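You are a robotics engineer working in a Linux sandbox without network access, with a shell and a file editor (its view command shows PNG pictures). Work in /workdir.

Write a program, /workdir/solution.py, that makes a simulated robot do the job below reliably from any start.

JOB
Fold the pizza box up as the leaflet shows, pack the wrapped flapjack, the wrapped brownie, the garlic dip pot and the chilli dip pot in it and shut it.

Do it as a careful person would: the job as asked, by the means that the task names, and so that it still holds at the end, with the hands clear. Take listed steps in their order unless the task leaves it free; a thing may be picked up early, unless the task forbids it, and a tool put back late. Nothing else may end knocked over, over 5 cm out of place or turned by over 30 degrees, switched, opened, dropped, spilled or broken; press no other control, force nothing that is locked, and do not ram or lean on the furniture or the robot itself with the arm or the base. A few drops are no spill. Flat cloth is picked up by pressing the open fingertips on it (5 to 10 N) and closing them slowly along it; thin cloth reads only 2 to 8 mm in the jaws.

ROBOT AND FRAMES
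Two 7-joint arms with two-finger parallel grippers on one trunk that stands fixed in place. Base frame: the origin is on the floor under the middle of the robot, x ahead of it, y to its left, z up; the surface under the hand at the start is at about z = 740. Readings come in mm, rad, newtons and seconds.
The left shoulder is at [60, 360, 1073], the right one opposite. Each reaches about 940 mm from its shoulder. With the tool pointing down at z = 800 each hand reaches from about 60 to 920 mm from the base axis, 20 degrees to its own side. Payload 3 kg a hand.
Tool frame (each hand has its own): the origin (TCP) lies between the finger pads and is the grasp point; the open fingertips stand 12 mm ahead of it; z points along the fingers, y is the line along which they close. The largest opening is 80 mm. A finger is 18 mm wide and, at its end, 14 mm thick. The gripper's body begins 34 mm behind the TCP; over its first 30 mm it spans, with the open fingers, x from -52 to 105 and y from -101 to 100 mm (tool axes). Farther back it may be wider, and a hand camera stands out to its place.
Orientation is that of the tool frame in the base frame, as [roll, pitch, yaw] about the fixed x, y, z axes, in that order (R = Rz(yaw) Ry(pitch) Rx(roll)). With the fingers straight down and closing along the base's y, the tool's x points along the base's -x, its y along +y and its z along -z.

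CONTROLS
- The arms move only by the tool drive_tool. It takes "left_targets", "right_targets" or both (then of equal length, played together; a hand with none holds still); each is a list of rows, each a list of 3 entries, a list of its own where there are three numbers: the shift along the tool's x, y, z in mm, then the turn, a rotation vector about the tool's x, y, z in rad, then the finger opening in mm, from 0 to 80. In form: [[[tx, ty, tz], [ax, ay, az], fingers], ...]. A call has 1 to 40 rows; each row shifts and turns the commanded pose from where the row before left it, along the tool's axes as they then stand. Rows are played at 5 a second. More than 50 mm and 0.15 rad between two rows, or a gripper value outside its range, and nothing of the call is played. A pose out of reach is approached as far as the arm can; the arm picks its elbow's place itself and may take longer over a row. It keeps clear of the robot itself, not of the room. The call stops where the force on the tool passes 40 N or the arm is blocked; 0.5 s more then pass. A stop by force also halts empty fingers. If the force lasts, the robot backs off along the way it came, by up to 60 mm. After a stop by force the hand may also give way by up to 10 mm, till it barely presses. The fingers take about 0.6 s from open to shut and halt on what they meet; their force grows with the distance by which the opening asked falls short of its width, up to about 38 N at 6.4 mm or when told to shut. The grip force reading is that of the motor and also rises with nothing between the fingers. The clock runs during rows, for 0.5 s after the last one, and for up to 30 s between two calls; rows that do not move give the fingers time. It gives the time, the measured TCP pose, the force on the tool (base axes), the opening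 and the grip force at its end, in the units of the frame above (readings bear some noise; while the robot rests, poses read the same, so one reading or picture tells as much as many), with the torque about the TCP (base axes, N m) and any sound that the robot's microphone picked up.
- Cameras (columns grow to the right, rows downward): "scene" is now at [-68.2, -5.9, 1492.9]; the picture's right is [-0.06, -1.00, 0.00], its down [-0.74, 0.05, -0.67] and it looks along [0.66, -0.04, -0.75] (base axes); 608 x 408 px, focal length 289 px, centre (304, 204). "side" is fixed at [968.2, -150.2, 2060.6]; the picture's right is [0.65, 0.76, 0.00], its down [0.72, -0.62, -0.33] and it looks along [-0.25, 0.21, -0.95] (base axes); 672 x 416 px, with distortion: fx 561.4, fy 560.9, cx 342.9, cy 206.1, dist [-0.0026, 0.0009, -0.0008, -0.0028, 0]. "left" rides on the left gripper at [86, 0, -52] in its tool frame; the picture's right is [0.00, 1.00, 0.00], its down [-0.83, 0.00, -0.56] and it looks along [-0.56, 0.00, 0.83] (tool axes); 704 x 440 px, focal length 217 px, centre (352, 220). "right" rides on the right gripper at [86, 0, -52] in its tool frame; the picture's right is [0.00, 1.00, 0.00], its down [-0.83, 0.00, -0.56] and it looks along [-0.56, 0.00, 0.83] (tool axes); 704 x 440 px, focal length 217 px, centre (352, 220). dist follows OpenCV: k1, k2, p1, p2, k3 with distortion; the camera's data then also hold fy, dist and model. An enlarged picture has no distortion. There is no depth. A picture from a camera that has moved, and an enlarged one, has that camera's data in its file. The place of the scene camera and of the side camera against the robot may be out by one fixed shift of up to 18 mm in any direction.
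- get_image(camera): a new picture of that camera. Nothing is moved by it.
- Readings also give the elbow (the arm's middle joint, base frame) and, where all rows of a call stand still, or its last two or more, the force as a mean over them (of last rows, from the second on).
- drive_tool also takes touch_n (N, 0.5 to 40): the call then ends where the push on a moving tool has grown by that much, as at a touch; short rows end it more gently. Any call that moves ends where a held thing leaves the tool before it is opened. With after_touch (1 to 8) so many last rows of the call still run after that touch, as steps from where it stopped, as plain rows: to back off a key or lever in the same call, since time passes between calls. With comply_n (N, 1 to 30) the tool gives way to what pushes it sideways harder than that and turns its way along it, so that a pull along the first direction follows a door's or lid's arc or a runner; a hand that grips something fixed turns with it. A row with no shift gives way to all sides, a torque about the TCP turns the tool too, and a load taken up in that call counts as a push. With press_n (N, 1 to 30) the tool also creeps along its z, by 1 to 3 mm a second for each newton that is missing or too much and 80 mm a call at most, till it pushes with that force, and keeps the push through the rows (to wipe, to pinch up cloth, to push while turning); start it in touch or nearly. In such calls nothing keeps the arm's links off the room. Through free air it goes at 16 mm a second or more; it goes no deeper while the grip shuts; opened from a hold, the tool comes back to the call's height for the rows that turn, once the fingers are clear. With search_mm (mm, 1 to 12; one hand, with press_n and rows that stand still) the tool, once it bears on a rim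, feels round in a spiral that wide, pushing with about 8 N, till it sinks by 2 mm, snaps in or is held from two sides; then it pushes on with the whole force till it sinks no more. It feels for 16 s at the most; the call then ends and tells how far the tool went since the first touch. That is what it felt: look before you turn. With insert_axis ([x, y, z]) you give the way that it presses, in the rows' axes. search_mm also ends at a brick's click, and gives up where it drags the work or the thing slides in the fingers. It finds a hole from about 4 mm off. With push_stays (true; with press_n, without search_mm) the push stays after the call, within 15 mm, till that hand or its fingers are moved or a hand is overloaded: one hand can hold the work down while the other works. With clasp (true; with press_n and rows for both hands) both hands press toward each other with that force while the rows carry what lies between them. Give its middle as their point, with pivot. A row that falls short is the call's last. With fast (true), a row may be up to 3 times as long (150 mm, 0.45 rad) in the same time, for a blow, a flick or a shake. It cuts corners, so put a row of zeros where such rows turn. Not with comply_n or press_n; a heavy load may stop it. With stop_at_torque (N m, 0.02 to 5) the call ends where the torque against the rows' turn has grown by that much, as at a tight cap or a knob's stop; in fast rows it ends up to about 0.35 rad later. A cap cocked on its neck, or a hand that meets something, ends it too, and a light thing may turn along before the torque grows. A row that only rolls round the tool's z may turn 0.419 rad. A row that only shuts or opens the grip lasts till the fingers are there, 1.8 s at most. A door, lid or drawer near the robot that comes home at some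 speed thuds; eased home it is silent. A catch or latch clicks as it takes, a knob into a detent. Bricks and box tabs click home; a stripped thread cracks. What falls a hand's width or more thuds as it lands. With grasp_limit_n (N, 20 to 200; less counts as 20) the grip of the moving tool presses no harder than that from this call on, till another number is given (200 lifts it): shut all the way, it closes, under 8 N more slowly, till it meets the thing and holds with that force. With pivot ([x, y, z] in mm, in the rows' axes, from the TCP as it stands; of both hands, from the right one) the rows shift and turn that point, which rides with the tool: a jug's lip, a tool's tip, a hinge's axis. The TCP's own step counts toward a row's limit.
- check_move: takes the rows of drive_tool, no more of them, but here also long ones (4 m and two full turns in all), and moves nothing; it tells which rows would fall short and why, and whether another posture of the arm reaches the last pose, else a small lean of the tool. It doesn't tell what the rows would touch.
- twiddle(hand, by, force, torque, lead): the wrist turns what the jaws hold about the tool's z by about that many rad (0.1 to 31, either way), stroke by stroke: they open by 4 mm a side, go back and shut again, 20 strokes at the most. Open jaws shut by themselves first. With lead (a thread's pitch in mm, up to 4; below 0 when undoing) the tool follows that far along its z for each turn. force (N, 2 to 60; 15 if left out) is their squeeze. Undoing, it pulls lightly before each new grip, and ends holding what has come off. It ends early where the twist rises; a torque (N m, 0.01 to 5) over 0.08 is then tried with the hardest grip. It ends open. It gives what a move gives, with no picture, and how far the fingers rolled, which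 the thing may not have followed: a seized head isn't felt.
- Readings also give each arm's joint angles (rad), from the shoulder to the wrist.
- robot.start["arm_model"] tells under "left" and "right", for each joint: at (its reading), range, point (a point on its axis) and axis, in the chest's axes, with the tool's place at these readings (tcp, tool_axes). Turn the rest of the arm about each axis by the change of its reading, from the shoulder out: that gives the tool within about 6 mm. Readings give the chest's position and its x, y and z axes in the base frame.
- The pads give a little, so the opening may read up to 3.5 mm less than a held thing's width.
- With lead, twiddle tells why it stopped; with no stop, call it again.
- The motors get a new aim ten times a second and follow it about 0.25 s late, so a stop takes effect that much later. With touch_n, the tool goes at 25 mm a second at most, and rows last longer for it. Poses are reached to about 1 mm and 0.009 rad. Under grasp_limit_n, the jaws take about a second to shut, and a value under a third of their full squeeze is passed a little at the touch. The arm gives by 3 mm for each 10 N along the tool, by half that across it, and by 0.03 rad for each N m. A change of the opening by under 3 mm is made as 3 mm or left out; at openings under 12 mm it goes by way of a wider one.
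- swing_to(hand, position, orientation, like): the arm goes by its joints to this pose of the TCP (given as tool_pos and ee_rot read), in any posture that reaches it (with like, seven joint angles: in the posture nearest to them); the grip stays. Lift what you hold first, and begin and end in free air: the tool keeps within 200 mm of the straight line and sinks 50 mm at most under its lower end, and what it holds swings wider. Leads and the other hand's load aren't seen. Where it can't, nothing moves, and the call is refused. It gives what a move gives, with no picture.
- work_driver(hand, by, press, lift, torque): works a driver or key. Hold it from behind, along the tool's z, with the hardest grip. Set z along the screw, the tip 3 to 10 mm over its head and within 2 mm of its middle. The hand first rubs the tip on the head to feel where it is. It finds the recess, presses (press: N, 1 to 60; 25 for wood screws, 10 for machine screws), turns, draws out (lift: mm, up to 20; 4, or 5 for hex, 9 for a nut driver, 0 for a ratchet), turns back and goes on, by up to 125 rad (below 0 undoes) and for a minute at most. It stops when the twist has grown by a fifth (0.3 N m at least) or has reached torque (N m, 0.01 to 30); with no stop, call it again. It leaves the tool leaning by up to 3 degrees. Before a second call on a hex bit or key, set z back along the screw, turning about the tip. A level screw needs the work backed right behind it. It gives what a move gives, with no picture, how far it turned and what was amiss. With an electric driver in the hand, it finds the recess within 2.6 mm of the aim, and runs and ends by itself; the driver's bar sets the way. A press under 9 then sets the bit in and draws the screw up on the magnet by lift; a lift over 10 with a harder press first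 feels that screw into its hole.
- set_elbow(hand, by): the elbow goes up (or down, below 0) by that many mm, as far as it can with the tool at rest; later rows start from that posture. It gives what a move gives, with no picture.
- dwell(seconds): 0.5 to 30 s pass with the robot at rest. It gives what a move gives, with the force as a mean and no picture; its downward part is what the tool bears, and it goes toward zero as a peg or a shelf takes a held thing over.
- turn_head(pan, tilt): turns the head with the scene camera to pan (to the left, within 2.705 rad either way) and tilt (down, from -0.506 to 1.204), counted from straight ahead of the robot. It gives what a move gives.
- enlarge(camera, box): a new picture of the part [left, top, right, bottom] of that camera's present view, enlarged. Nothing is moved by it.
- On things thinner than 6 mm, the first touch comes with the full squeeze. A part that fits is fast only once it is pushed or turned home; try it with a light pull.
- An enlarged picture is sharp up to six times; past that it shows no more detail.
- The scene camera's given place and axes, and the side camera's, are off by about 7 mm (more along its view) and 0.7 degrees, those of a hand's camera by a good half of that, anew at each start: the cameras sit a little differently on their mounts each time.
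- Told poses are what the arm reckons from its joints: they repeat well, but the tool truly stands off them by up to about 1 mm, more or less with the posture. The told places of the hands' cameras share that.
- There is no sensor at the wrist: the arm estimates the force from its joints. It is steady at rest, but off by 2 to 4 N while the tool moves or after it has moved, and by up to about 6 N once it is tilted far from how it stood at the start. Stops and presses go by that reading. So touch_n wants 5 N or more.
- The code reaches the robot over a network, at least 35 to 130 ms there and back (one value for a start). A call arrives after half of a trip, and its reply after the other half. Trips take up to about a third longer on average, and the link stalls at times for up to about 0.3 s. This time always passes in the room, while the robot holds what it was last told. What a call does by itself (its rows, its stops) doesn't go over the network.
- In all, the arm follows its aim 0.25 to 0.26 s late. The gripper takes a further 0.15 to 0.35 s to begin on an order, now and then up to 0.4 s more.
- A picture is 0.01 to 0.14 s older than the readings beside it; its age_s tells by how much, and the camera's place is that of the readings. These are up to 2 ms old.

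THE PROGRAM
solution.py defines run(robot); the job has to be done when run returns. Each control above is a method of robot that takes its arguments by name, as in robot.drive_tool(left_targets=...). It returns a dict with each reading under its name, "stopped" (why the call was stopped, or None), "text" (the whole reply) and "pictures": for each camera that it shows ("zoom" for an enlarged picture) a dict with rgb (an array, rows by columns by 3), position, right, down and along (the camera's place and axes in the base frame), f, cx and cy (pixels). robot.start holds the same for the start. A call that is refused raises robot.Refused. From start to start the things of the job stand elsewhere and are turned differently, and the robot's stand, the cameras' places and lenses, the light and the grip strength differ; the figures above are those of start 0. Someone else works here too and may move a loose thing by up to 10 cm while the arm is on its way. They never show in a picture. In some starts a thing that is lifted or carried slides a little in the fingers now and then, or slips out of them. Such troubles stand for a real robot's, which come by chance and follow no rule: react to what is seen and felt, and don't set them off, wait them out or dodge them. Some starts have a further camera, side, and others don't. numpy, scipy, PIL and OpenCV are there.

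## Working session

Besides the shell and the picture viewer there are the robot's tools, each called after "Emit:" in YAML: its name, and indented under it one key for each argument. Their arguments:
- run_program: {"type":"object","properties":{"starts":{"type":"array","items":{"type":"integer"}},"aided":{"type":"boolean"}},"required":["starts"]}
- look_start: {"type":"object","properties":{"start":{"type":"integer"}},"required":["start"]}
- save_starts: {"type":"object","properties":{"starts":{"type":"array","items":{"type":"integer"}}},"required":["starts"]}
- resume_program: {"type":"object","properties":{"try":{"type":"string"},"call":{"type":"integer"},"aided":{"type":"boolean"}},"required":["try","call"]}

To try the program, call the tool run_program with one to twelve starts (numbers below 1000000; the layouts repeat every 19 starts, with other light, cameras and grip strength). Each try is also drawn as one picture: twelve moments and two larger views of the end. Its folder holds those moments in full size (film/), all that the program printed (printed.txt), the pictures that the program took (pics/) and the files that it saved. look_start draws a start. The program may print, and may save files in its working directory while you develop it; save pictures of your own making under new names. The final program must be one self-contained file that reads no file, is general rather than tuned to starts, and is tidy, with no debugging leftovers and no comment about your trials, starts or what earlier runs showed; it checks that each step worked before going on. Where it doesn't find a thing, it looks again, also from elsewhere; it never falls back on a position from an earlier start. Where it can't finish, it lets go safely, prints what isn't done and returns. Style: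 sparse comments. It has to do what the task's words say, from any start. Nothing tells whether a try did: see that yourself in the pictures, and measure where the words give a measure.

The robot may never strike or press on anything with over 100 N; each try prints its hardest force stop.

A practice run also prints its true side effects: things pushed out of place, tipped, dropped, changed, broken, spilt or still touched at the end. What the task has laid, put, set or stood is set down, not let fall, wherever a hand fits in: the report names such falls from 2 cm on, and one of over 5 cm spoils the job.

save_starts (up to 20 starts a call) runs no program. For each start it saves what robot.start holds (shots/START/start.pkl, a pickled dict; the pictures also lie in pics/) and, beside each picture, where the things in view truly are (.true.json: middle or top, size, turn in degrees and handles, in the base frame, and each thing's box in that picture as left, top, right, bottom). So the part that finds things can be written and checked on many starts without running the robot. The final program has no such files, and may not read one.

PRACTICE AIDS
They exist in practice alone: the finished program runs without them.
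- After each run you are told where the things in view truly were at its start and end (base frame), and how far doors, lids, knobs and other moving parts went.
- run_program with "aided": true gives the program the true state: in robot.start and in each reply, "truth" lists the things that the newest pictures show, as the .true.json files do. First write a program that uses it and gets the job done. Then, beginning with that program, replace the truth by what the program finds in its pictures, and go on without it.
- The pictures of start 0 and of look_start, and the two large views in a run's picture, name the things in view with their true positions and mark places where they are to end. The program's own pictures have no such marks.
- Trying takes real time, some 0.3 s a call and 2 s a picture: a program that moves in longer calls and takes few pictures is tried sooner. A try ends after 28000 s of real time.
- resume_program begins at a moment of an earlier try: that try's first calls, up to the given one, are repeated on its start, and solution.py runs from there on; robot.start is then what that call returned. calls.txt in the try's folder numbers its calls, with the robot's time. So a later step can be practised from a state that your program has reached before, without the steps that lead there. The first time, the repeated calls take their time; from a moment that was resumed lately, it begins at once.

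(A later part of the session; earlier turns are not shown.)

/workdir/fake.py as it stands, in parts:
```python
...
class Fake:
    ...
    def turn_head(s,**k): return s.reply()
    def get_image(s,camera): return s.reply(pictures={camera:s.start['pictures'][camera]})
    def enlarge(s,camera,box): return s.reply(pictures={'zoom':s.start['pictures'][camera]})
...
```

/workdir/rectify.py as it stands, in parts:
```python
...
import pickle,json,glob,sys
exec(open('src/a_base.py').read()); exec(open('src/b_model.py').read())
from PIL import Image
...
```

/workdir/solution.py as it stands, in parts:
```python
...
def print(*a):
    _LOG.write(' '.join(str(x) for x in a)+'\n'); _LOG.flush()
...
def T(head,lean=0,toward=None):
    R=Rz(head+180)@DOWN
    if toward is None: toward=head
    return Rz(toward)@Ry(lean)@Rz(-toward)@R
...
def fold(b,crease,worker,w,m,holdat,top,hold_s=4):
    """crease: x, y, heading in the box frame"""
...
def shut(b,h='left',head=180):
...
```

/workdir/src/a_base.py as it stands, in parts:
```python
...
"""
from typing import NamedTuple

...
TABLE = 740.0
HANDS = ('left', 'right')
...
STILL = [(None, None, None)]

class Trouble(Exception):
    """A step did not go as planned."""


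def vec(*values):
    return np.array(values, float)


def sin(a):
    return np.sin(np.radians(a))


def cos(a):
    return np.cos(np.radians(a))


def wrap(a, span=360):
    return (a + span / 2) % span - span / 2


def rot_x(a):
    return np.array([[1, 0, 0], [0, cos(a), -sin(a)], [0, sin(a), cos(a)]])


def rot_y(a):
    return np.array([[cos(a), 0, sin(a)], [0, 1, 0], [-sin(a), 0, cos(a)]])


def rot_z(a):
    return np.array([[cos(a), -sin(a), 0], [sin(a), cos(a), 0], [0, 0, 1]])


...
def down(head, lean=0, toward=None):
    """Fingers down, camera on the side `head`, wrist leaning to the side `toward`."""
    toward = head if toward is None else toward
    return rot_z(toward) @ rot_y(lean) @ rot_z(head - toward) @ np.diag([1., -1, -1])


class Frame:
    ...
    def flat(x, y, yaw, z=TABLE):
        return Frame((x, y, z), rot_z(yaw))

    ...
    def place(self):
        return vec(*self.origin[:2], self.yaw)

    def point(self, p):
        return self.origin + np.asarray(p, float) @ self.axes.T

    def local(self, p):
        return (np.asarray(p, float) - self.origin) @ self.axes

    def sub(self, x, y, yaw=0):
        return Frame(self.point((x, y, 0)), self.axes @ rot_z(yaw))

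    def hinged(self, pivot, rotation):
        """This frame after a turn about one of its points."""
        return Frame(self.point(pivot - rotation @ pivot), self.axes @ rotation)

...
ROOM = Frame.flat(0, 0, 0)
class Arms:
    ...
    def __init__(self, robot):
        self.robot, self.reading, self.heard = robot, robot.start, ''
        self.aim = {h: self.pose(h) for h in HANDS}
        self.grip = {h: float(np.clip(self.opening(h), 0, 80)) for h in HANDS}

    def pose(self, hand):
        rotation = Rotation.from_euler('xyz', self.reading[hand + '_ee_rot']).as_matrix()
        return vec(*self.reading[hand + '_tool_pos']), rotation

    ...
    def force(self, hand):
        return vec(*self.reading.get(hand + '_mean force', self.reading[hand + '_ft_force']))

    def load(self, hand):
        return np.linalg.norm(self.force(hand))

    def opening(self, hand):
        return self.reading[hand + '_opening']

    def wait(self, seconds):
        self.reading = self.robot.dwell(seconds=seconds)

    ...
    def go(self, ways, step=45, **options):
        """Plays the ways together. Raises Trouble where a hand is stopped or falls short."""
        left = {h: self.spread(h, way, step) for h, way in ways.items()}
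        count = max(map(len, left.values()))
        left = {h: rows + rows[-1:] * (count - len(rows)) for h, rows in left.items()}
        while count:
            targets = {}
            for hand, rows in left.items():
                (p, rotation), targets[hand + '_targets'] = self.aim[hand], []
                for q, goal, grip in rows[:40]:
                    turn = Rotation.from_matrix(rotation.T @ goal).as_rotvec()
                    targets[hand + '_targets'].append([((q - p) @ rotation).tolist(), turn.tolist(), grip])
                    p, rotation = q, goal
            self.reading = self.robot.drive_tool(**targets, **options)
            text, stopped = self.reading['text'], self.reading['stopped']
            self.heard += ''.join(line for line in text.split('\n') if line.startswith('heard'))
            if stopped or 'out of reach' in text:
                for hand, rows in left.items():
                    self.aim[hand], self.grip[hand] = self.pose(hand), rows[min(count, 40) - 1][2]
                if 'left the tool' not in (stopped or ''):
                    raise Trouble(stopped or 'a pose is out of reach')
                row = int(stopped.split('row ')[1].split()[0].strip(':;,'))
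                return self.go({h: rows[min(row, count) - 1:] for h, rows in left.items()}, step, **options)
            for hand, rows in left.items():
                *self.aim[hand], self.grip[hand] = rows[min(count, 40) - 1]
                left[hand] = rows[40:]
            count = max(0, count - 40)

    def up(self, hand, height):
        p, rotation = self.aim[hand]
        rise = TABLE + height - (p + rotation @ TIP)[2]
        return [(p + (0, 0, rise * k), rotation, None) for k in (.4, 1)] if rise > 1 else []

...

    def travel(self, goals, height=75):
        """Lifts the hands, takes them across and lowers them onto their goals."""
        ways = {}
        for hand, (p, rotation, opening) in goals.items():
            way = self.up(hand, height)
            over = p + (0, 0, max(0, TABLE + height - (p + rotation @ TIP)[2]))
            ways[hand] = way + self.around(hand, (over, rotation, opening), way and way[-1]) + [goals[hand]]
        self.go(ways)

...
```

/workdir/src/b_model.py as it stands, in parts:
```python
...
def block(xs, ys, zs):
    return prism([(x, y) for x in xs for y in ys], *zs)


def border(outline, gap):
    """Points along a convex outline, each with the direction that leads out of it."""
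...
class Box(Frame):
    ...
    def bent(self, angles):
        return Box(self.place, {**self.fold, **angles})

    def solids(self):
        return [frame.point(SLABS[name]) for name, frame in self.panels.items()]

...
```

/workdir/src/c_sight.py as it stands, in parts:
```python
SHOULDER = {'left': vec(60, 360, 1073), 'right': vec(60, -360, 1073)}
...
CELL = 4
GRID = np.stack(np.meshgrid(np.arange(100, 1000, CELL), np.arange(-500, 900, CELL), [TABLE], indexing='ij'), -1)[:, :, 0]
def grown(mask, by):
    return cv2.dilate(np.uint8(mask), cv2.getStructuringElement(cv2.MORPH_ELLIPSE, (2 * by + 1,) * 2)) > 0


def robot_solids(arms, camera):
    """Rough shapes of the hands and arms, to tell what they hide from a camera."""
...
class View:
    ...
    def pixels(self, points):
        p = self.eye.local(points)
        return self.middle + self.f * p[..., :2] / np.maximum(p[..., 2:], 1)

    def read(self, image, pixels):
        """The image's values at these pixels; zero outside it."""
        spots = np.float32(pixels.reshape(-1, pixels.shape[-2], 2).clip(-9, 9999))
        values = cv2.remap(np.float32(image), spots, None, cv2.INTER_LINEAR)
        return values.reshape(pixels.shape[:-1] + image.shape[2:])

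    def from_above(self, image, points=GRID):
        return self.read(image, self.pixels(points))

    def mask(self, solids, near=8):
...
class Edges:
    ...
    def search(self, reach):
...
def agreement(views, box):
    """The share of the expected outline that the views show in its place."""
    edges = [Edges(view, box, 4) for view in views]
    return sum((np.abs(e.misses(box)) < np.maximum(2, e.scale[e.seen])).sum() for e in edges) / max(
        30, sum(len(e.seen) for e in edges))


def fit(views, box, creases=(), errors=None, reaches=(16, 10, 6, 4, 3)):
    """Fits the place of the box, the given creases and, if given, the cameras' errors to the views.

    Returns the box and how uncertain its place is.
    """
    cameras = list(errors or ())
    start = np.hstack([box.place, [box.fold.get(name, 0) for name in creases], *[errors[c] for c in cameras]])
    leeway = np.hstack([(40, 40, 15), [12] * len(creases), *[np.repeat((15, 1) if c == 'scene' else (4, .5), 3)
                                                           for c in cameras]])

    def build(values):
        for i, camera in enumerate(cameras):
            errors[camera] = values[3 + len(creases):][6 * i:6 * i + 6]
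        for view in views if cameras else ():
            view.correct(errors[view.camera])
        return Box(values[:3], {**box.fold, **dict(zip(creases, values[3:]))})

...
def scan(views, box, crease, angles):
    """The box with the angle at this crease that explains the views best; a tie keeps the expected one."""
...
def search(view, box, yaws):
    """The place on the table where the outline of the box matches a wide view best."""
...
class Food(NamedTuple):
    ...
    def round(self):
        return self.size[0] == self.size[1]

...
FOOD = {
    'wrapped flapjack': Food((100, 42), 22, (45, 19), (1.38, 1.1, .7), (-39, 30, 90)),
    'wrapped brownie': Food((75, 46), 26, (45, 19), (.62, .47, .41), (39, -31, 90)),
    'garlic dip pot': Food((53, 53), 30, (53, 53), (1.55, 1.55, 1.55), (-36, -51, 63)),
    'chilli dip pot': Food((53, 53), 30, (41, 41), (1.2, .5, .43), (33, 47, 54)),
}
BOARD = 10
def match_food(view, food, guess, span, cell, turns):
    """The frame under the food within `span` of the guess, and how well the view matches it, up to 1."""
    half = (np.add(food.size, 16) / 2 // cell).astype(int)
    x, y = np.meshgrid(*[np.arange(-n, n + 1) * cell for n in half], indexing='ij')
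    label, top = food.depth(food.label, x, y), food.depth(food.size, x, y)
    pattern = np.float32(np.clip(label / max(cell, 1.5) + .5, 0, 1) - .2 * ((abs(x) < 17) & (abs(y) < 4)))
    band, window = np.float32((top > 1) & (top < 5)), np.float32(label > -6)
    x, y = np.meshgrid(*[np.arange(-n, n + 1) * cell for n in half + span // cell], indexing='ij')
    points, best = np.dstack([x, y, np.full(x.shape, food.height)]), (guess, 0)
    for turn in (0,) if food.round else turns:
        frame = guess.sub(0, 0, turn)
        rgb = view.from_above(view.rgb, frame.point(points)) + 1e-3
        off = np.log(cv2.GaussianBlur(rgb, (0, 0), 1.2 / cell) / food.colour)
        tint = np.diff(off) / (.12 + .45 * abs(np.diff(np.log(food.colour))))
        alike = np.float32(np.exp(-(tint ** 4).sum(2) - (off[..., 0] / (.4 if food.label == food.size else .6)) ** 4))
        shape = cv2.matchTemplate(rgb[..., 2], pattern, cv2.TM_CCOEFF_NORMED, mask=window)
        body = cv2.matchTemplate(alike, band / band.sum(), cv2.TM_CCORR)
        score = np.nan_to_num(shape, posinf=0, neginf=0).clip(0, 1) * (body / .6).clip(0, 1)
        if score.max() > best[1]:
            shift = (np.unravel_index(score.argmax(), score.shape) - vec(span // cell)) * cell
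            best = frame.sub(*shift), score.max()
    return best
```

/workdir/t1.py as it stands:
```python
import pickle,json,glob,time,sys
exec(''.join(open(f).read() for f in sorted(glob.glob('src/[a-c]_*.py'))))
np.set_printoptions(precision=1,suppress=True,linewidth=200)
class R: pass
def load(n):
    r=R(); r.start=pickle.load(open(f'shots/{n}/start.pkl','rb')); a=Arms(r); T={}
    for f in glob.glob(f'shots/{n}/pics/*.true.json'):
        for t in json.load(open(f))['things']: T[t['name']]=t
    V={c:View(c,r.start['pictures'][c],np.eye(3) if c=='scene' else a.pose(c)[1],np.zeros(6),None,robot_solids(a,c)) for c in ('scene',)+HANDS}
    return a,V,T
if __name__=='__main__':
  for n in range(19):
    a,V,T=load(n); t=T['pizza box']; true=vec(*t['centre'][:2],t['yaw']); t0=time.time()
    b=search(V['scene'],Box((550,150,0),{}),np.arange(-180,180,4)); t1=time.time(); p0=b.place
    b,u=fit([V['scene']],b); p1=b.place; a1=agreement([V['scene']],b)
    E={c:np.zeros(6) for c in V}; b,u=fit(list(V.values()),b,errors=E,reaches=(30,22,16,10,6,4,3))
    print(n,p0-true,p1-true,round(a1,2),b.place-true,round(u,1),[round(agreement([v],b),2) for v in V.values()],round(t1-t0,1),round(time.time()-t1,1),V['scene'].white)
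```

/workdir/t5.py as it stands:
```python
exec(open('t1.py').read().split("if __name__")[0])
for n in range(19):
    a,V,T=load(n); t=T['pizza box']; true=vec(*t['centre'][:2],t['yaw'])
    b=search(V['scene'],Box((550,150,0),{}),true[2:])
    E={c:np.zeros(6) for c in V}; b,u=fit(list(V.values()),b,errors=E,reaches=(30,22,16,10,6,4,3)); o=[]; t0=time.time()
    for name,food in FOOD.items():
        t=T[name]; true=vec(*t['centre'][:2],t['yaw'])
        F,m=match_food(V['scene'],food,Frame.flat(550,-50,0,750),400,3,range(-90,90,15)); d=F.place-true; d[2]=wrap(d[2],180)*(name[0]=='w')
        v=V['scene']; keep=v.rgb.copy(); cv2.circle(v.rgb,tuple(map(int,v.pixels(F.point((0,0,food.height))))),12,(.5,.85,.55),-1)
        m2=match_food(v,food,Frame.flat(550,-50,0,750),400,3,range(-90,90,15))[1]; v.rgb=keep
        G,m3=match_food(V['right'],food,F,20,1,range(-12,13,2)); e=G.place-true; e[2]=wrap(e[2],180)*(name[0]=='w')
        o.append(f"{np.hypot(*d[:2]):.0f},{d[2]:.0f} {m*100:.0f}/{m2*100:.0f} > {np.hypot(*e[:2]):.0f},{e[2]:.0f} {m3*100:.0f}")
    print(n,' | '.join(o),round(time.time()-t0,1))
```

```bash
cd /workdir
cat > src/d_plan.py <<'EOF'


def patch(*rectangles):
    """Points round rectangles that are given as (least x, most x, least y, most y)."""
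    return np.vstack([border(((a, c), (b, c), (b, d), (a, d)), 12)[:, :2] for a, b, c, d in rectangles])


class Needs(NamedTuple):
    """What some work needs around the box, in the box frame."""
    bare: np.ndarray  # nothing may stand here
    low: np.ndarray  # nothing taller than the food may stand here
    borne: np.ndarray  # this has to lie on the table
    reach: list  # hand, fingertip, rotation
    yaws: tuple = (-180, 0, 180)  # least, best, most


LID_FLAT = (-119, 119, 135, 349)
FOR_SIDES = Needs(
    patch((-131, 131, -145, 140), (-93, 93, -183, 0), LID_FLAT, (-178, 178, -190, -55)),
    patch((-245, 245, -210, -10)),
    patch((-178, 178, -190, 135)),
    [('right', (-25, -72, 3), down(180, 18)), ('right', (-143, -112, 0), down(190)),
     ('right', (-65, -115, 16), down(190, 20, 180))],
    (60, 85, 135))
FOR_WALLS = Needs(
    patch((-138, 138, -150, 150), (-93, 93, -183, 0), LID_FLAT, (-45, 5, -215, 0)),
    patch((-230, 230, -190, 190), (-120, 80, -300, 0)),
    patch((-95, 95, -215, 135)),
    [('right', (0, -55, 3), down(270, 12)), ('right', (130, -130, 16), down(270, 10)),
     ('right', (67, -69, 16), down(270, 10)), ('right', (-49, -80, 45), down(180))],
    (-15, 15, 45))
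FOR_LID = Needs(
    patch((-110, 110, -115, 135), LID_FLAT, (-55, 30, 135, 425)),
    patch((-200, 110, -290, 0)),
    patch((-95, 95, -100, 140)),
    [('right', (100, 205, 150), rot_x(32) @ down(270, 15, 0)), ('right', (26, 239, 104), rot_x(32) @ down(270, 15, 0)),
     ('right', (-100, 243, 94), rot_x(32) @ down(270, 15, 180)), ('right', (33, 47, 9), down(234))],
    (-10, 5, 45))


def placed(points, places):
    """The points of the box frame as they lie for each of the places."""
    x, y, yaw = places.T[..., None]
    return x + cos(yaw) * points[:, 0] - sin(yaw) * points[:, 1], y + sin(yaw) * points[:, 0] + cos(yaw) * points[:, 1]


def reach_left(hand, tip, rotation, places):
    """How much of the arm's length is to spare at this pose, for each place of the box."""
    wrist = tip - 219 * rotation[:, 2]
    x, y = placed(np.array([wrist, tip]), places)
    arm = np.c_[x[:, 0], y[:, 0], np.full(len(x), TABLE + wrist[2])] - SHOULDER[hand]
    axis = np.c_[np.diff(x), np.diff(y), np.full(len(x), tip[2] - wrist[2])] / 219
    return 712 - np.hypot((arm * axis).sum(1), np.linalg.norm(np.cross(arm, axis), axis=1) - 88)


class Table:
    """A map of what stands on the table besides the box."""

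    def __init__(self):
        self.taken = np.zeros(GRID.shape[:2], bool)
        self.by_food = np.zeros(GRID.shape[:2], bool)

    def update(self, view, box, food):
        known = view.from_above(view.clear * ~grown(view.mask(box.solids()), 3)) > .99
        light = np.log(view.rgb[..., 1])
        steep = np.hypot(cv2.Sobel(light, -1, 1, 0), cv2.Sobel(light, -1, 0, 1)) / 8
        odd = (np.abs(cv2.GaussianBlur(view.hue, (0, 0), 1)).max(2) > .11) | (light < -1) | (steep > .07)
        self.taken[known] = view.from_above(odd)[known] > .5
        for item in food:
            self.by_food |= np.linalg.norm(GRID[..., :2] - item.origin[:2], axis=2) < 105
        near = (GRID[..., 0] < 450) & (abs(GRID[..., 1]) < 230)
        self.edge = GRID[(self.taken & near).sum(1) > .7 * near.sum(1).max(), 0, 0].max(initial=200)
        count, parts, sizes, _ = cv2.connectedComponentsWithStats(np.uint8(self.taken & (GRID[..., 0] > self.edge + 30)))
        things = (parts > 0) & (sizes[parts, cv2.CC_STAT_AREA] > 25)
        self.room = [CELL * (cv2.distanceTransform(np.uint8(~m), cv2.DIST_L2, 5)
                             - cv2.distanceTransform(np.uint8(m), cv2.DIST_L2, 5))
                     for m in (things, things & ~self.by_food)]

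    def margin(self, needs, places):
        """The least room to spare, for each place of the box."""
        margins = [reach_left(*pose, places) for pose in needs.reach]
        for points, room in zip((needs.bare, needs.low), self.room):
            cells = [((v - v0) / CELL).round().astype(int).clip(0, n - 1)
                     for v, v0, n in zip(placed(points, places), GRID[0, 0], room.shape)]
            margins.append(room[tuple(cells)].min(1))
        least, _, most = needs.yaws
        return np.min([*margins, placed(needs.bare, places)[0].min(1) - 180,
                       placed(needs.borne, places)[0].min(1) - self.edge,
                       20 + 4 * np.minimum(places[:, 2] - least, most - places[:, 2])], 0)

    def better_place(self, needs, box):
        """Where the box should go for this work; None if it may stay."""
        least, best, most = needs.yaws
        places = np.mgrid[400:700:10, 0:380:10, least:most + 1:5].reshape(3, -1).T
        margin, here = self.margin(needs, places), self.margin(needs, box.place[None])[0]
        if here > min(10, margin.max() - 6):
            return None
        effort = np.linalg.norm(places[:, :2] - box.place[:2], axis=1) / 40 + abs(places[:, 2] - best) / 5
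        return places[np.argmax(np.minimum(margin, 35) - effort)]

    def route(self, box, goal, reach=()):
        """Places that lead the box to the goal past the other things."""
        outline = np.vstack([box.local(frame.point(np.c_[BORDERS[name][::3, :2], BORDERS[name][::3, 0] * 0]))
                             for name, frame in box.panels.items()])[:, :2]
        share = np.linspace(0, 1, 13)[:, None]
        bows = np.mgrid[-120:121:20, -120:121:20, :1].reshape(3, -1).T
        routes = box.place + share * (*(goal - box.place)[:2], wrap(goal[2] - box.yaw)) + \
            4 * share * (1 - share) * bows[:, None]
        margin = self.margin(Needs(outline, outline[:1], FOR_LID.borne, reach, (-999, 0, 999)), routes.reshape(-1, 3))
        cost = (np.clip(25 - margin, 0, None) ** 2).reshape(len(bows), -1).sum(1) + np.linalg.norm(bows, axis=1)
        return routes[cost.argmin()]

    def press_points(self, route):
        """Two fingertip poses with which the hands can slide the flat blank along the route."""
        def poses(pair):
            heading = np.degrees(np.arctan2(*(pair[0] - pair[1])[1::-1]))
            return {'left': (pair[0], down(heading, 12)), 'right': (pair[1], down(heading + 180, 12))}

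        def merit(pair):
            x, y = placed(np.array(pair), route)
            heading = np.degrees(np.arctan2(-np.diff(y), -np.diff(x)))
            return min(3 * (heading.min() - 45), 3 * (160 - heading.max()), np.linalg.norm(pair[0] - pair[1]) - 160,
                       x.min() - self.edge - 30, *[reach_left(h, *p, route).min() for h, p in poses(pair).items()])
        spots = [vec(x, y, 8) for x in (-65, 0, 65) for y in (-160, -60, 50, 170, 280)]
        return poses(max(permutations(spots, 2), key=merit))
EOF
sed -i 's/^from typing import NamedTuple/from itertools import permutations\nfrom typing import NamedTuple/' src/a_base.py
cat > src/e_bench.py <<'EOF'


class Bench:
    """Keeps track of the box and the food, and brings the box to where the hands can work on it."""

    def __init__(self, robot):
        self.robot, self.arms, self.table = robot, Arms(robot), Table()
        self.errors = {camera: np.zeros(6) for camera in ('scene', *HANDS)}
        self.whites, self.food = {}, {}
        self.box = Box((550, 150, 0), {})

    def view(self, camera, part=None):
        reply = self.robot.get_image(camera=camera) if part is None else self.robot.enlarge(camera=camera, box=part)
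        view = View(camera, reply['pictures'][camera if part is None else 'zoom'],
                    self.arms.pose(camera)[1] if camera in HANDS else np.eye(3),
                    self.errors[camera], self.whites.get(camera), robot_solids(self.arms, camera))
        self.whites[camera] = view.white
        return view

    def clear_height(self):
        return max(75, max(solid[:, 2].max() for solid in self.box.solids()) - TABLE + 35)

    def overhead(self, x, y, turn=90):
        """Poses high over this point from which both hand cameras see the table."""
        return {'left': ROOM((x, y + 140, 250), down(180 - turn)), 'right': ROOM((x, y - 140, 250), down(180 + turn))}

    def parked(self, hand):
        y = self.box.origin[1]
        return ROOM((430, y + 380, 250), down(150)) if hand == 'left' else ROOM((430, y - 400, 230), down(270))

    def calibrate(self):
        """Finds the flat blank and, from it, how the cameras sit on their mounts."""
        self.robot.turn_head(pan=.15, tilt=.85)
        for shift in (0, 50, -50):
            views = []
            for x, turn in ((480, 0), (600, 175), (540, 90)):
                self.arms.travel(self.overhead(x, 140 + shift, turn), 200)
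                views += [self.view(hand) for hand in HANDS]
            self.scene = self.view('scene')
            self.errors = {camera: np.zeros(6) for camera in self.errors}
            box, _ = fit([self.scene], search(self.scene, self.box, range(-180, 180, 4)))
            self.box, _ = fit(views + [self.scene], box, errors=self.errors, reaches=(45, 30, 20, 12, 6, 4, 3))
            if min(agreement([view], self.box) for view in views) > .7:
                return
        raise Lost('the flat box')

    def measure(self, views, box, creases):
        box, doubt = fit(views, box)
        for crease in creases:
            box = scan(views, box, crease, range(-60 if 'ear' in crease[0] else 0, 131, 4))
        if creases:
            box, doubt = fit(views, box, creases, reaches=(8, 5, 3, 3))
        return box, agreement(views, box) > .75 and doubt < 2

    def survey(self, *creases):
        """Finds the box from above and measures these creases."""
        for shift in (0, 0, 60, -60):
            x, y = np.clip(self.box.origin[:2], (500, 40), (570, 260))
            self.arms.travel(self.overhead(x, y + shift), self.clear_height())
            views, self.scene = [self.view(hand) for hand in HANDS], self.view('scene')
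            box, sure = self.measure(views, self.box, creases)
            if not sure:
                box = search(self.scene, self.box, self.box.yaw + np.arange(-60, 61, 4))
                box, sure = self.measure(views, fit(views + [self.scene], box)[0], creases)
            self.box = box
            if sure:
                return self.table.update(self.scene, box, self.food.values())
        raise Lost('the box')

    def glance(self, hands):
        """Checks and refines the place of the box from where the hands are."""
        views = [self.view(hand) for hand in hands]
        box, _ = fit(views, self.box, leeway=(4, 4, 1.5), reaches=(10, 6, 4, 3))
        if agreement(views, box) < .65:
            raise Trouble('the box is not where it was')
        self.box = box

    def approach(self, goals, height=0):
        """Brings hands over their goals, which follow the box, looks once more and lowers them."""
        height = max(height, self.clear_height())
        idle = {hand: self.parked(hand) for hand in HANDS if hand not in goals}
        self.arms.travel({**idle, **{hand: goal(self.box) for hand, goal in goals.items()}}, height, land=False)
        self.glance(goals)
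        self.arms.travel({hand: goal(self.box) for hand, goal in goals.items()}, height)

    def pinch(self, hand, goal, least=1.5, most=16):
        self.arms.go({hand: [(*goal[:2], 0)] + STILL * 2})
        if not least < self.arms.opening(hand) < most:
            raise Trouble('the card is not in the jaws')

    def settle(self, needs):
        """Moves the box, if it has to, to a place that suits the work."""
        for _ in range(4):
            goal = self.table.better_place(needs, self.box)
            if goal is None:
                return
            if self.box.fold.get(('side', 1), 0) > 70:
                self.carry(goal)
            else:
                self.slide(goal)
            self.survey()

    def slide(self, goal):
        """Slides the flat blank under a fingertip of each hand."""
        turn = wrap(goal[2] - self.box.yaw)
        route = self.table.route(self.box, goal)[:int(12 * min(1, 85 / max(abs(turn), 1))) + 1]
        poses = self.table.press_points(route)
        self.approach({hand: lambda box, pose=pose: box(*pose, 0) for hand, pose in poses.items()})
        self.arms.press(HANDS, 10)
        held = {hand: (self.box.local(p), self.box.axes.T @ rotation) for hand, (p, rotation) in self.arms.aim.items()}
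        places = np.column_stack([np.interp(np.arange(0, len(route) - .9, 1 / 3), range(len(route)), v) for v in route.T])
        self.arms.go({hand: [Frame.flat(*place)(*held[hand], at=(0, 0, 0)) for place in places] for hand in HANDS})
        self.box = self.box.at(route[-1])

    def carry(self, goal):
        """Slides the box by a wall."""
        tip, rotation = ((0, -93.1, 16), down(180)) if self.box.fold.get('front', 0) > 80 else ((92.5, 0, 16), down(90))
        self.approach({'left': lambda box: box(tip, rotation, 36)})
        self.pinch('left', self.box(tip, rotation))
        route = self.table.route(self.box, goal, [('left', tip, rotation)])
        self.arms.go({'left': [Frame.flat(*place)(tip, rotation) for place in route[1:]]}, step=25)
        self.box = self.box.at(goal)
        self.arms.go({'left': [(None, None, 36)] + STILL})

    def find_food(self, name):
        """Looks for it with the head, then from above with the right hand."""
        corners = self.scene.pixels(block((250, 850), (-420, 380), (TABLE, TABLE)))
        part = np.clip([*corners.min(0), *corners.max(0)], 0, self.scene.size[::-1] * 2).tolist()
        for y in (None, -120, 100, -300):
            if y is not None:
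                self.arms.travel({'left': self.parked('left'), 'right': ROOM((480, y, 270), down(180))}, 240)
            view = self.view('scene', part) if y is None else self.view('right')
            item, score = match_food(view, FOOD[name], Frame.flat(550, -20, 0, TABLE + BOARD), 400, 2.5,
                                     range(-90, 90, 15))
            if score > .75:
                self.food[name] = item
                return item
        raise Lost('the ' + name)

    def see_food(self, name, guess, floors):
        """Its place near the guess as the right hand's camera shows it, on one of the floors; or None."""
        view = self.view('right')
        item, score = match_food(view, FOOD[name], guess, 30, 1.5, range(-30, 31, 5))
        seen = item.point((0, 0, FOOD[name].height)) - view.eye.origin
        found = []
        for floor in floors:
            shifted = item.origin + seen * (TABLE + floor - item.origin[2]) / seen[2]
            found.append(match_food(view, FOOD[name], Frame(shifted, item.axes), 3, .5, range(-4, 5)))
        item, score = max(found, key=lambda match: match[1])
        return item if score > .75 else None
EOF
python3 - <<'EOF'
s=open('src/a_base.py').read()
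s=s.replace('''class Trouble(Exception):
    """A step did not go as planned."""
''','''class Trouble(Exception):
    """A step did not go as planned."""


class Lost(Exception):
    """A thing cannot be found."""
''')
s=s.replace('''    def travel(self, goals, height=75):''','''    def travel(self, goals, height, land=True):''')
s=s.replace('''way and way[-1]) + [goals[hand]]''','''way and way[-1]) + [goals[hand]] * land''')
s=s.replace("self.robot, self.reading, self.heard = robot, robot.start, ''","self.robot, self.reading, self.clicks = robot, robot.start, 0")
s=s.replace("self.heard += ''.join(line for line in text.split('\\n') if line.startswith('heard'))","self.clicks += sum(line.count('click') for line in text.split('\\n') if line.startswith('heard'))")
open('src/a_base.py','w').write(s)
s=open('src/c_sight.py').read()
s=s.replace("errors=None, reaches=(16, 10, 6, 4, 3)):","errors=None, leeway=(40, 40, 15), reaches=(16, 10, 6, 4, 3)):")
s=s.replace("""    leeway = np.hstack([(40, 40, 15), [12] * len(creases), *[np.repeat((15, 1) if c == 'scene' else (4, .5), 3)
                                                           for c in cameras]])""","""    leeway = np.hstack([leeway, [12] * len(creases),
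                        *[np.repeat((15, 1) if camera == 'scene' else (4, .5), 3) for camera in cameras]])""")
s=s.replace("    half = (np.add(food.size, 16) / 2 // cell).astype(int)\n","    half, steps = (np.add(food.size, 16) / 2 / cell).astype(int), int(span / cell)\n").replace("half + span // cell]","half + steps]").replace("vec(span // cell))","vec(steps))")
open('src/c_sight.py','w').write(s)
EOF
cat > src/f_job.py <<'EOF'


FINGERS = np.array([(x * (8.7 + .04 * k), y * (14 + .22 * k), -k) for x in (1, -1) for y in (1, -1) for k in (0, 24)])


class Job(Bench):
    def angle(self, crease):
        return self.box.fold.get(crease, 0)

    def expect(self, angles):
        self.box = self.box.bent(angles)

    def raise_side(self, side):
        """One hand holds the base; the other prises the side up by its edge and bends it well over."""
        arms, worker, holder = self.arms, *HANDS[::side]
        wide, upright, pad = 39.3, down(-10 * side), (-8.5, -40 * side, 12)

        def crease(box):
            return box.sub(91.5 * side, -72, 90 - 90 * side)

        def arc(angle, radius, lean=0, rise=0):
            return crease(self.box)((radius * cos(angle), 0, radius * sin(angle) + rise), rot_y(lean) @ upright, 80, pad)
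        self.approach({holder: lambda box: crease(box)((-116, 0, 8), down(180, 18), 0),
                       worker: lambda box: crease(box)((wide + 12, 0, 12), upright, 80, pad)})
        arms.press([holder], 20)
        push = 8
        if self.angle(('side', side)) < 8:
            arms.go({worker: [arc(0, wide + 6, rise=4)] + [arc(0, wide + d, rise=-2) for d in (5, 0, -push)] + STILL},
                    step=5)
            for _ in range(4):
                lack = 20 - arms.force(worker) @ crease(self.box).axes[:, 0]
                if lack < 2:
                    break
                push += min(4, lack / 1.7)
                arms.go({worker: [arc(0, wide - push, rise=-2)] + STILL * 2})
            arms.go({worker: [arc(a, wide - push, rise=.4 * push * sin(a)) for a in np.linspace(3.5, 35, 10)]})
            arms.go({worker: [arc(25, wide), arc(15, wide + 6), arc(0, wide + 6, rise=3)]}, step=12)
        push *= .7
        way = [arc(0, wide - d, rise=-1) for d in (-1, push / 2, push)] + [arc(a, wide - push, rise=-1) for a in (6, 12, 18)]
        way += [arc(26, wide - push, 2, -3), arc(34, wide - .8 * push, 6, -5), arc(43, wide - 5, 11, -6),
                arc(52, wide - 4, 16, -6)]
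        arms.go({worker: way + [arc(a, wide - 7, 20) for a in np.linspace(62, 148, 8)]})
        for top in range(152, 173, 4):
            arms.go({worker: [arc(top, wide - 7, 20)] + STILL * 2})
            if arms.load(worker) > 19:
                break
        arms.wait(4)
        arms.go({worker: [arc(a, wide - 7, 20) for a in np.linspace(top - 15, 65, 4)] + [arc(46, 54, 20)]})
        self.expect({('side', side): 90, ('front ear', side): -28, ('back ear', side): -28})

    def fold_ears(self, ear):
        arms, end = self.arms, 1 if ear == 'back ear' else -1
        worker, holder = HANDS[::end]
        sides = [side for side in (1, -1) if self.angle((ear, side)) < 72]

        def pushing(box, side, angle, gap=0):
            turn = end * side
            rotation = down(90 * turn, 10)
            along, out = vec(-sin(angle), turn * cos(angle), 0), vec(cos(angle), turn * sin(angle), 0)
            tip = (6, 0, 16) + 33 * along + (1.4 + gap - (FINGERS @ rotation.T @ out).min()) * out
            return box.sub(91.5 * side, 93.3 * end, 90 - 90 * side)(tip, rotation, 0)
        self.approach({holder: lambda box: box((0, -55 * end, 8), down(-90 * end, 12), 0),
                       worker: lambda box: pushing(box, sides[0], -25, 8)})
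        arms.press([holder], 12)
        for side in sides:
            if side != sides[0]:
                arms.travel({worker: pushing(self.box, side, -25, 8)}, 65)
            arms.go({worker: [pushing(self.box, side, a) for a in np.linspace(-15, 154, 10)]})
            arms.wait(4)
            arms.go({worker: [pushing(self.box, side, a, gap) for a, gap in ((135, 0), (110, 0), (85, 3))]})
            self.expect({(ear, side): 90})

    def tip_over(self, tip, rotation, crease, angle):
        """Pinches a wall and tips the box over a crease of its base, which bends that crease against the table."""
        def tipped(a, sink=0):
            frame = self.box.hinged(vec(0, crease, CARD / 2), rot_x(-np.sign(crease) * a))
            p, goal, _ = frame(tip, rotation)
            return p - (0, 0, sink), goal, None
        self.approach({'left': lambda box: box(tip, rotation, 36)})
        self.pinch('left', tipped(0))
        angles = np.linspace(0, angle, int(angle / 7) + 2)
        self.arms.go({'left': [tipped(a, 1) for a in angles[1:]]})
        self.arms.wait(3)
        self.arms.go({'left': [tipped(a) for a in angles[-2::-1]] + [(None, None, 36)] + STILL})

    def ease_front(self):
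        self.tip_over((92, -30, 14), down(90), -96.5, 32)
        self.expect({'front': 12})

    def hold_base(self, goal):
        self.approach({'left': lambda box: box((30, 62, 8), down(90, 18), 0), 'right': goal})
        self.arms.press(['left'], 18)

    def raise_front(self):
        wide, start = 83.5, self.angle('front')

        def pushing(box, x, z):
            return box.sub(-20, -96.5, -90)((x, 0, z), down(0, 7), 0, (-8.7, 0, 12))

        def arc(box, angle, gap=-4):
            return pushing(box, wide * cos(angle) + gap, max(3, wide * sin(angle) - 16))
        self.hold_base(lambda box: arc(box, start, 12))
        way = [arc(self.box, a) for a in np.linspace(start, 75, 9)] + [pushing(self.box, 0, 68)]
        self.arms.go({'right': way}, step=8)
        self.arms.wait(2)
        self.arms.go({'right': [pushing(self.box, x, z) for x, z in ((38, 65), (68, 65), (74, 100))]}, step=15)
        self.expect({'front': 46})

    def roll_front(self, x):
        """The back of one finger stands the wall up and tips it over; the jaws then close on it."""
        arms, start = self.arms, self.angle('front')

        def pad(box, out, z, opening=50, lean=0):
            return box.sub(x, -96.5, -90)((out, 0, z), down(-90, lean, 0), opening, (0, opening / 2, 12))

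        def edge(box, angle, gap=0):
            return pad(box, 83.5 * cos(angle) + 14 + gap, 83.5 * sin(angle) - 11)

        def astride(lean, opening, z=21.5):
            return self.box.sub(x, -96.5, -90)((-3.4, 0, z - lean * .08), down(-90, -lean, 0), opening, (0, 0, 4))
        self.hold_base(lambda box: edge(box, start, 12))
        self.glance(['right'])
        box = self.box
        arms.go({'right': [edge(box, a) for a in np.linspace(start, 68, 3)] + [pad(box, 30, 77), pad(box, 15, 81)]},
                step=10)
        way = [pad(box, 14 - 41 * sin(a) + 1.4 * cos(a), 40.5 + 41 * cos(a) + 1.4 * sin(a), 50, a / 6)
               for a in (10, 20, 30, 40, 48, 55)]
        arms.go({'right': way + [pad(box, -31, 55, 50, 12), pad(box, -39.5, 40, 50, 12)]}, step=7)
        for a in (15, 30, 45, 55, 65, 75, 85):
            out, lean = -6.8 - 32.5 * cos(a) - 1.4 * sin(a), 12 * max(0, 1 - a / 65)
            z = 40.5 - 32.5 * sin(a) + 1.4 * cos(a) - np.interp(a, (55, 75), (4, 0))
            arms.go({'right': [pad(box, out, z, (2.5 - out + 3 * (a < 20)) / cos(lean), lean)]}, step=6)
            if arms.load('right') > 28:
                raise Trouble('the wall jams')
        self.pinch('right', astride(0, 0, 17))
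        self.expect({'front': 89.5, 'top': 80, 'inner': 99})
        arms.go({'left': arms.up('left', 60) + [box((30, 220, 100), down(90, 18))]})
        arms.clicks = 0
        for lean in (4, 8, 12, 16, 20):
            arms.go({'right': [astride(lean, 0)] + STILL * 2})
            if arms.clicks > 1:
                break
        arms.go({'right': [astride(lean, 30)] + STILL + [astride(0, 30, 60)]})

    def raise_back(self):
        self.tip_over((0, -93.1, 16), down(180), 96.5, 90)
        self.expect({'back': 32})

    def on_lid(self, box, x, y, opening, turn=0):
        """The left hand in line with the lid, or with its flap turned by so much."""
        lid = box.bent({'flap': turn}).panels['flap']
        return lid((x, y, CARD / 2), rot_x(-90) @ down(180), opening)

    def fold_wing(self, side):
        """The left hand holds the lid; a finger of the right one pushes the wing over and flat."""
        arms = self.arms

        def pad(box, x, z):
            return box.panels['lid']((side * (86.5 + x), 270, CARD / 2 + z), down(-90, 15, 90 - 90 * side), 80,
                                     (0, -40 * side, 12))

        def edge(a, push):
            return pad(self.box, 31.5 * cos(a) - 8 * sin(15) - push * cos(15), 31.5 * sin(a) - 8 * cos(15) + push * sin(15))

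        def face(a, radius=25):
            return pad(self.box, radius * cos(a) + 1.4 * sin(a), radius * sin(a) - 1.4 * cos(a))
        self.approach({'left': lambda box: self.on_lid(box, 50 * side, 385, 50), 'right': lambda box: pad(box, 50, 70)})
        arms.go({'left': [self.on_lid(self.box, 50 * side, 305, 50)]})
        self.pinch('left', self.on_lid(self.box, 50 * side, 305, 0))
        arms.go({'right': [edge(0, -8)]})
        arms.go({'right': [edge(0, 0), edge(0, 3)] + STILL}, step=4)
        arms.go({'right': [edge(a, 3) for a in (4, 8, 16, 24, 24, 34, 46, 58, 70, 70)]
                 + [face(a) for a in (90, 105, 120, 135, 150, 160)]})
        for z in (4, -1, -4, -7, -10):
            arms.go({'right': [pad(self.box, -24, z)] + STILL})
            if arms.load('right') > 14:
                break
        arms.wait(1)
        arms.go({'right': [face(160), face(135), face(110), face(85, 27), pad(self.box, 15, 45), pad(self.box, 15, 80)]})
        arms.go({'left': [(None, None, 50)] + STILL + [self.on_lid(self.box, 50 * side, 385, 50)]})
        self.expect({('wing', side): 98})

    def fold_flap(self):
        """Bends it part of the way only: it has to spring against the front wall to keep the lid shut."""
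        start = self.angle('flap')
        self.approach({'left': lambda box: self.on_lid(box, 0, 385, 40, start)})
        self.arms.go({'left': [self.on_lid(self.box, 0, 330.3, 40, start)]})
        self.pinch('left', self.on_lid(self.box, 0, 330.3, 0, start))
        self.arms.go({'left': [self.on_lid(self.box, 0, 330.3, 0, a) for a in np.linspace(start, 112, 15)[1:]]})
        self.arms.wait(4)
        self.arms.go({'left': [self.on_lid(self.box, 0, 330.3, 0, a) for a in np.linspace(112, 66, 7)[1:]]
                      + [(None, None, 24)] + STILL + [self.on_lid(self.box, 0, 380, 24, 66)]})
        self.expect({'flap': 64})

    def grip_heading(self, name):
        """Bars are taken across; pots so that the fingers keep clear of the other food."""
        item, others = self.food[name], [other for key, other in self.food.items() if key != name]
        if not FOOD[name].round:
            return 260 + wrap(item.yaw - 260, 180)

        def merit(heading):
            fingers = item.origin + np.outer((45, -45), (-sin(heading), cos(heading), 0))
            return min(65, *[np.linalg.norm(fingers - other.origin, axis=1).min() for other in others]) \
                - abs(heading - 250) / 20
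        return max(range(180, 341, 10), key=merit)

    def pack(self, name):
        arms, food, wide = self.arms, FOOD[name], FOOD[name].size[1]

        def above(z, opening):
            return Frame(self.food[name].origin, np.eye(3))((0, 0, z), down(self.grip_heading(name)), opening)

        def in_box(z, opening=None):
            return self.box((*food.spot[:2], z), down(food.spot[2] + 180), opening)
        self.find_food(name)
        arms.travel({'left': self.parked('left'), 'right': above(75, wide + 14)}, 100)
        item = self.see_food(name, self.food[name], (BOARD, 0))
        if item is None:
            raise Trouble('it is not where it was')
        self.food[name] = item
        arms.go({'right': [above(50, None), above(6, None)]}, step=20)
        arms.go({'right': [(None, None, 0)] + STILL * 2}, grasp_limit_n=20)
        arms.go({'right': arms.up('right', 64)}, step=20)
        if not wide - 12 < arms.opening('right') < wide + 5:
            raise Trouble('it is not in the jaws')
        arms.travel({'right': in_box(64)}, 64)
        self.glance(['right'])
        arms.go({'right': [in_box(64), in_box(22)] + STILL * 2}, step=15)
        free = arms.force('right')[2]
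        for z in (17, 13, 9):
            arms.go({'right': [in_box(z)] + STILL * 2})
            if arms.force('right')[2] - free > 6:
                break
        arms.go({'right': [(None, None, arms.opening('right') + 9)] + STILL * 2})
        arms.go({'right': [in_box(50), in_box(90)]}, step=25, grasp_limit_n=200)
        self.food[name] = Frame(self.box.point((*food.spot[:2], CARD)), self.box.axes @ rot_z(food.spot[2]))
        item = self.see_food(name, self.food[name], (CARD,))
        if item is None or np.linalg.norm(item.origin - self.food[name].origin) > 7:
            raise Trouble('it does not lie in its place')
        self.packed.add(name)

    def lid_pose(self, box, back, lid, y, lean, opening=0, shift=0):
        """The left hand's forward finger on the outside of the lid, with these angles at the creases."""
        outer = 14 * (90 - lid > lean)
        spot = box.local(box.bent({'back': back, 'lid': lid}).panels['lid'].point((0, y + outer * (opening > 0), 0)))
        return box(spot + (0, shift, 0), down(180, lean, 90), opening, (0, -opening / 2 - outer, 12))

    def lower_lid(self):
        """The left hand brings the lid down while the right one first holds the box, then tucks the flap in."""
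        arms, back, lid = self.arms, self.angle('back'), self.angle('lid')

        def wall(box, opening):
            return box((-91.5, -58, 24), down(270, 18), opening)

        def behind(back, lid, lean, y=305):
            return self.lid_pose(self.box, back, lid, y, lean)

        def astride(lid, lean=26, shift=3):
            return self.lid_pose(self.box, 90, lid, 205.6, lean, 80, shift)

        def tucking(y, z=50):
            return self.box((0, y, z), down(270, 20), 0, (-8.7, 0, 12))
        self.approach({'left': lambda box: self.lid_pose(box, back + 3, lid, 400, 30), 'right': lambda box: wall(box, 20)})
        self.pinch('right', wall(self.box, 0))
        arms.go({'left': [behind(back - 8, lid, 53, 350), behind(back - 8, lid, 53)]})
        arms.go({'left': [behind(a, lid, np.interp(a, (40, 90), (53, 45))) for a in np.linspace(back, 90, 9)]
                 + [behind(90, a, 45) for a in np.linspace(lid, max(lid, 32), 5)[1:]]})
        lid = max(lid, 32) + 3
        arms.go({'left': [behind(90, lid - 2, 42, 289), behind(90, lid - 1, 38, 254),
                          self.lid_pose(self.box, 90, lid, 205.6, 34, 40), astride(lid, 32, 0)] + STILL}, step=20)
        arms.go({'right': [wall(self.box, 20)] + STILL})
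        arms.go({'right': [self.box((-91.5, -72, 70), down(270, 20)), self.box((-60, -190, 80), down(270, 20), 0),
                           tucking(-160, 60)]})
        arms.go({'left': [astride(a, np.interp(a, (35, 60), (32, 26)), np.interp(a, (35, 70), (0, 3)))
                          for a in np.linspace(lid, 77, 8)[1:]] + STILL})
        arms.go({'right': [tucking(-115)]})
        arms.go({'right': [tucking(-82)]}, step=5)
        arms.go({'left': [astride(a) for a in (79, 81, 83, 85)] + STILL})
        arms.go({'right': [tucking(-100), tucking(-120, 75)]}, step=12)
        arms.go({'right': [tucking(-60, 80), tucking(-60, 62)]})
        arms.go({'right': [tucking(-60, 47)]}, step=4)
        arms.go({'left': [astride(65, shift=12), self.box((0, 120, 130), down(180, 25, 90))]})
        arms.wait(3)
        arms.go({'right': [tucking(-60, 58)]}, step=4)
        self.expect({'back': 87, 'lid': 93, 'flap': 86})

    def let_go(self):
        """Opens the jaws a little and draws both hands back along their fingers."""
        arms = self.arms
        with suppress(Trouble):
            arms.go({hand: [(None, None, arms.opening(hand) + 14)] + STILL * 2 for hand in HANDS}, grasp_limit_n=200)
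        for hand in HANDS:
            p, rotation = arms.aim[hand]
            with suppress(Trouble):
                arms.go({hand: [(p - 50 * rotation[:, 2], None, None)]}, step=15)

    def steps(self):
        """Each step: its name, the room it needs, its action and the angles at which its creases should rest."""
        return [
            *[(f'{name} side up', FOR_SIDES, partial(self.raise_side, side), {('side', side): (78, 105)})
              for name, side in (('first', 1), ('second', -1))],
            *[(f'{ear}s in', FOR_WALLS, partial(self.fold_ears, ear), {(ear, 1): (72, 110), (ear, -1): (72, 110)})
              for ear in ('back ear', 'front ear')],
            ('front wall eased', FOR_WALLS, self.ease_front, {'front': (7, 100)}),
            ('front wall up', FOR_WALLS, self.raise_front, {'front': (33, 100)}),
            ('front wall rolled over', FOR_WALLS, partial(self.roll_front, -49), {'front': (80, 100)}),
            ('back wall up', FOR_LID, self.raise_back, {'back': (24, 100)}),
            *[(f'{name} wing in', FOR_LID, partial(self.fold_wing, side), {('wing', side): (88, 125)})
              for name, side in (('first', 1), ('second', -1))],
            ('flap in', FOR_LID, self.fold_flap, {'flap': (50, 100)}),
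            *[(f'{name} packed', FOR_LID, partial(self.pack, name), {}) for name in FOOD],
            ('lid shut', FOR_LID, self.lower_lid, {'back': (80, 100), 'lid': (82, 105)}),
        ]

    def carry_out(self, name, needs, action, angles):
        """Tries the step until the cameras show that it has worked."""
        for _ in range(4):
            try:
                self.settle(needs)
                action()
                if not angles:
                    return True
            except Trouble as trouble:
                print(f'{name}: {trouble}')
                self.let_go()
            self.survey(*angles)
            if angles and all(low < self.angle(crease) < high for crease, (low, high) in angles.items()):
                return True
        return False

    def start(self):
        self.packed = set()
        self.calibrate()
        for name in FOOD:
            self.find_food(name)
        self.survey()


def run(robot):
    job = Job(robot)
    steps = job.steps()
    try:
        job.start()
        while steps and job.carry_out(*steps[0]):
            del steps[0]
    except Lost as thing:
        print(f'Cannot find {thing}.')
    except (Trouble, robot.Refused) as trouble:
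        print(f'Stopped: {trouble}')
    if steps:
        job.let_go()
        print('Not done: ' + ', '.join(step[0] for step in steps))
    else:
        print('The box is folded, packed and shut.')
EOF
sed -i 's/^from itertools import permutations/from contextlib import suppress\nfrom functools import partial\nfrom itertools import permutations/' src/a_base.py
cat > fake2.py <<'EOF'
"""dry run of src/ with perfect vision: python3 fake2.py 7,9 [v]"""
import sys,glob
exec(open('fake.py').read().split("if __name__")[0])
SRC=''.join(open(f).read() for f in sorted(glob.glob('src/[a-f]_*.py')))
open('/tmp/sol.py','w').write(SRC)
G={}; exec(compile(SRC,'solution.py','exec'),G)
Job,Arms,Box,Frame,View=[G[k] for k in('Job','Arms','Box','Frame','View')]
def setup(n,quiet):
    f=Fake(n,quiet); j=Job(f); T={t['name']:t for t in f.start['truth']}; t=T['pizza box']
    V={c:View(c,f.start['pictures'][c],np.eye(3) if c=='scene' else j.arms.pose(c)[1],np.zeros(6),None,G['robot_solids'](j.arms,c)) for c in ('scene','left','right')}
    j.box=Box((*t['centre'][:2],t['yaw']),{}); b=G['search'](V['scene'],j.box,[t['yaw']])
    G['fit'](list(V.values()),b,errors=j.errors,reaches=(30,22,16,10,6,4,3))
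    j.food={k:Frame.flat(*T[k]['centre'][:2],T[k]['yaw'],750) for k in G['FOOD']}; j.packed=set()
    j.table.update(V['scene'],j.box,j.food.values())
    j.glance=lambda h:None; j.find_food=lambda n:j.food[n]; j.see_food=lambda n,g,f:g
    def survey(*a):
        x,y=np.clip(j.box.origin[:2],(500,40),(570,260)); j.arms.travel(j.overhead(x,y),j.clear_height())
    j.survey=survey
    def press(hands,n): j.arms.go({h:[(j.arms.aim[h][0]-(0,0,3),None,None)] for h in hands})
    j.arms.press=press; j.pinch=lambda h,g,*a:j.arms.go({h:[(*g[:2],0)]})
    j.arms.opening=lambda h:44; j.arms.load=lambda h:20; j.arms.force=lambda h:np.array([0,0,0.])
    return f,j
if __name__=='__main__':
  for n in sys.argv[1].split(','):
    f,j=setup(int(n),len(sys.argv)<3 or (2 if sys.argv[2]=='q' else 0))
    for x,turn in ((480,0),(600,175),(540,90)): j.arms.travel(j.overhead(x,140,turn),200)
    last=j.box.place; o=[f'{n}: {last.round()}']
    for step in j.steps():
        j.carry_out(*step)
        if np.abs(j.box.place-last).max()>1: last=j.box.place; o.append(f'{step[0]} {last.round()} m{j.table.margin(step[1],last[None])[0]:.0f}')
    print(*o,'| time',round(f.t),'calls',f.n,'low',f.low.round(),'issues',len(f.issues))
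EOF
time python3 fake2.py 7
```

```text
!! call 48 travel:190<fold_ears:869<carry_out:1122 l: err 197 j4 0.00 hh,ha,aa,table [ 93. 116.  89.  39.]
!! call 49 fold_ears:870<carry_out:1122 l: err 60 j4 0.00 hh,ha,aa,table [58. 95. 32. 39.]
!! call 105 travel:190 l: err 0 j4 0.51 r: err 0 j4 0.39 hh,ha,aa,table [ 1. 13. -6. 93.]
!! call 132 fold_flap:991<carry_out:1122 l: err 0 j4 0.07 hh,ha,aa,table [150. 361. 176.  71.]
!! call 133 fold_flap:993<carry_out:1122 l: err 0 j4 0.06 hh,ha,aa,table [150. 378. 186.  86.]
7: [605. 203.  90.] first side up [560. 210.  90.] m31 back ears in [460. 210.  15.] m36 back wall up [400. 120.   5.] m36 | time 394 calls 196 low [ 1. 13. -6. 21.] issues 5
real	0m8.001s
user	0m7.391s
sys	0m0.578s
```

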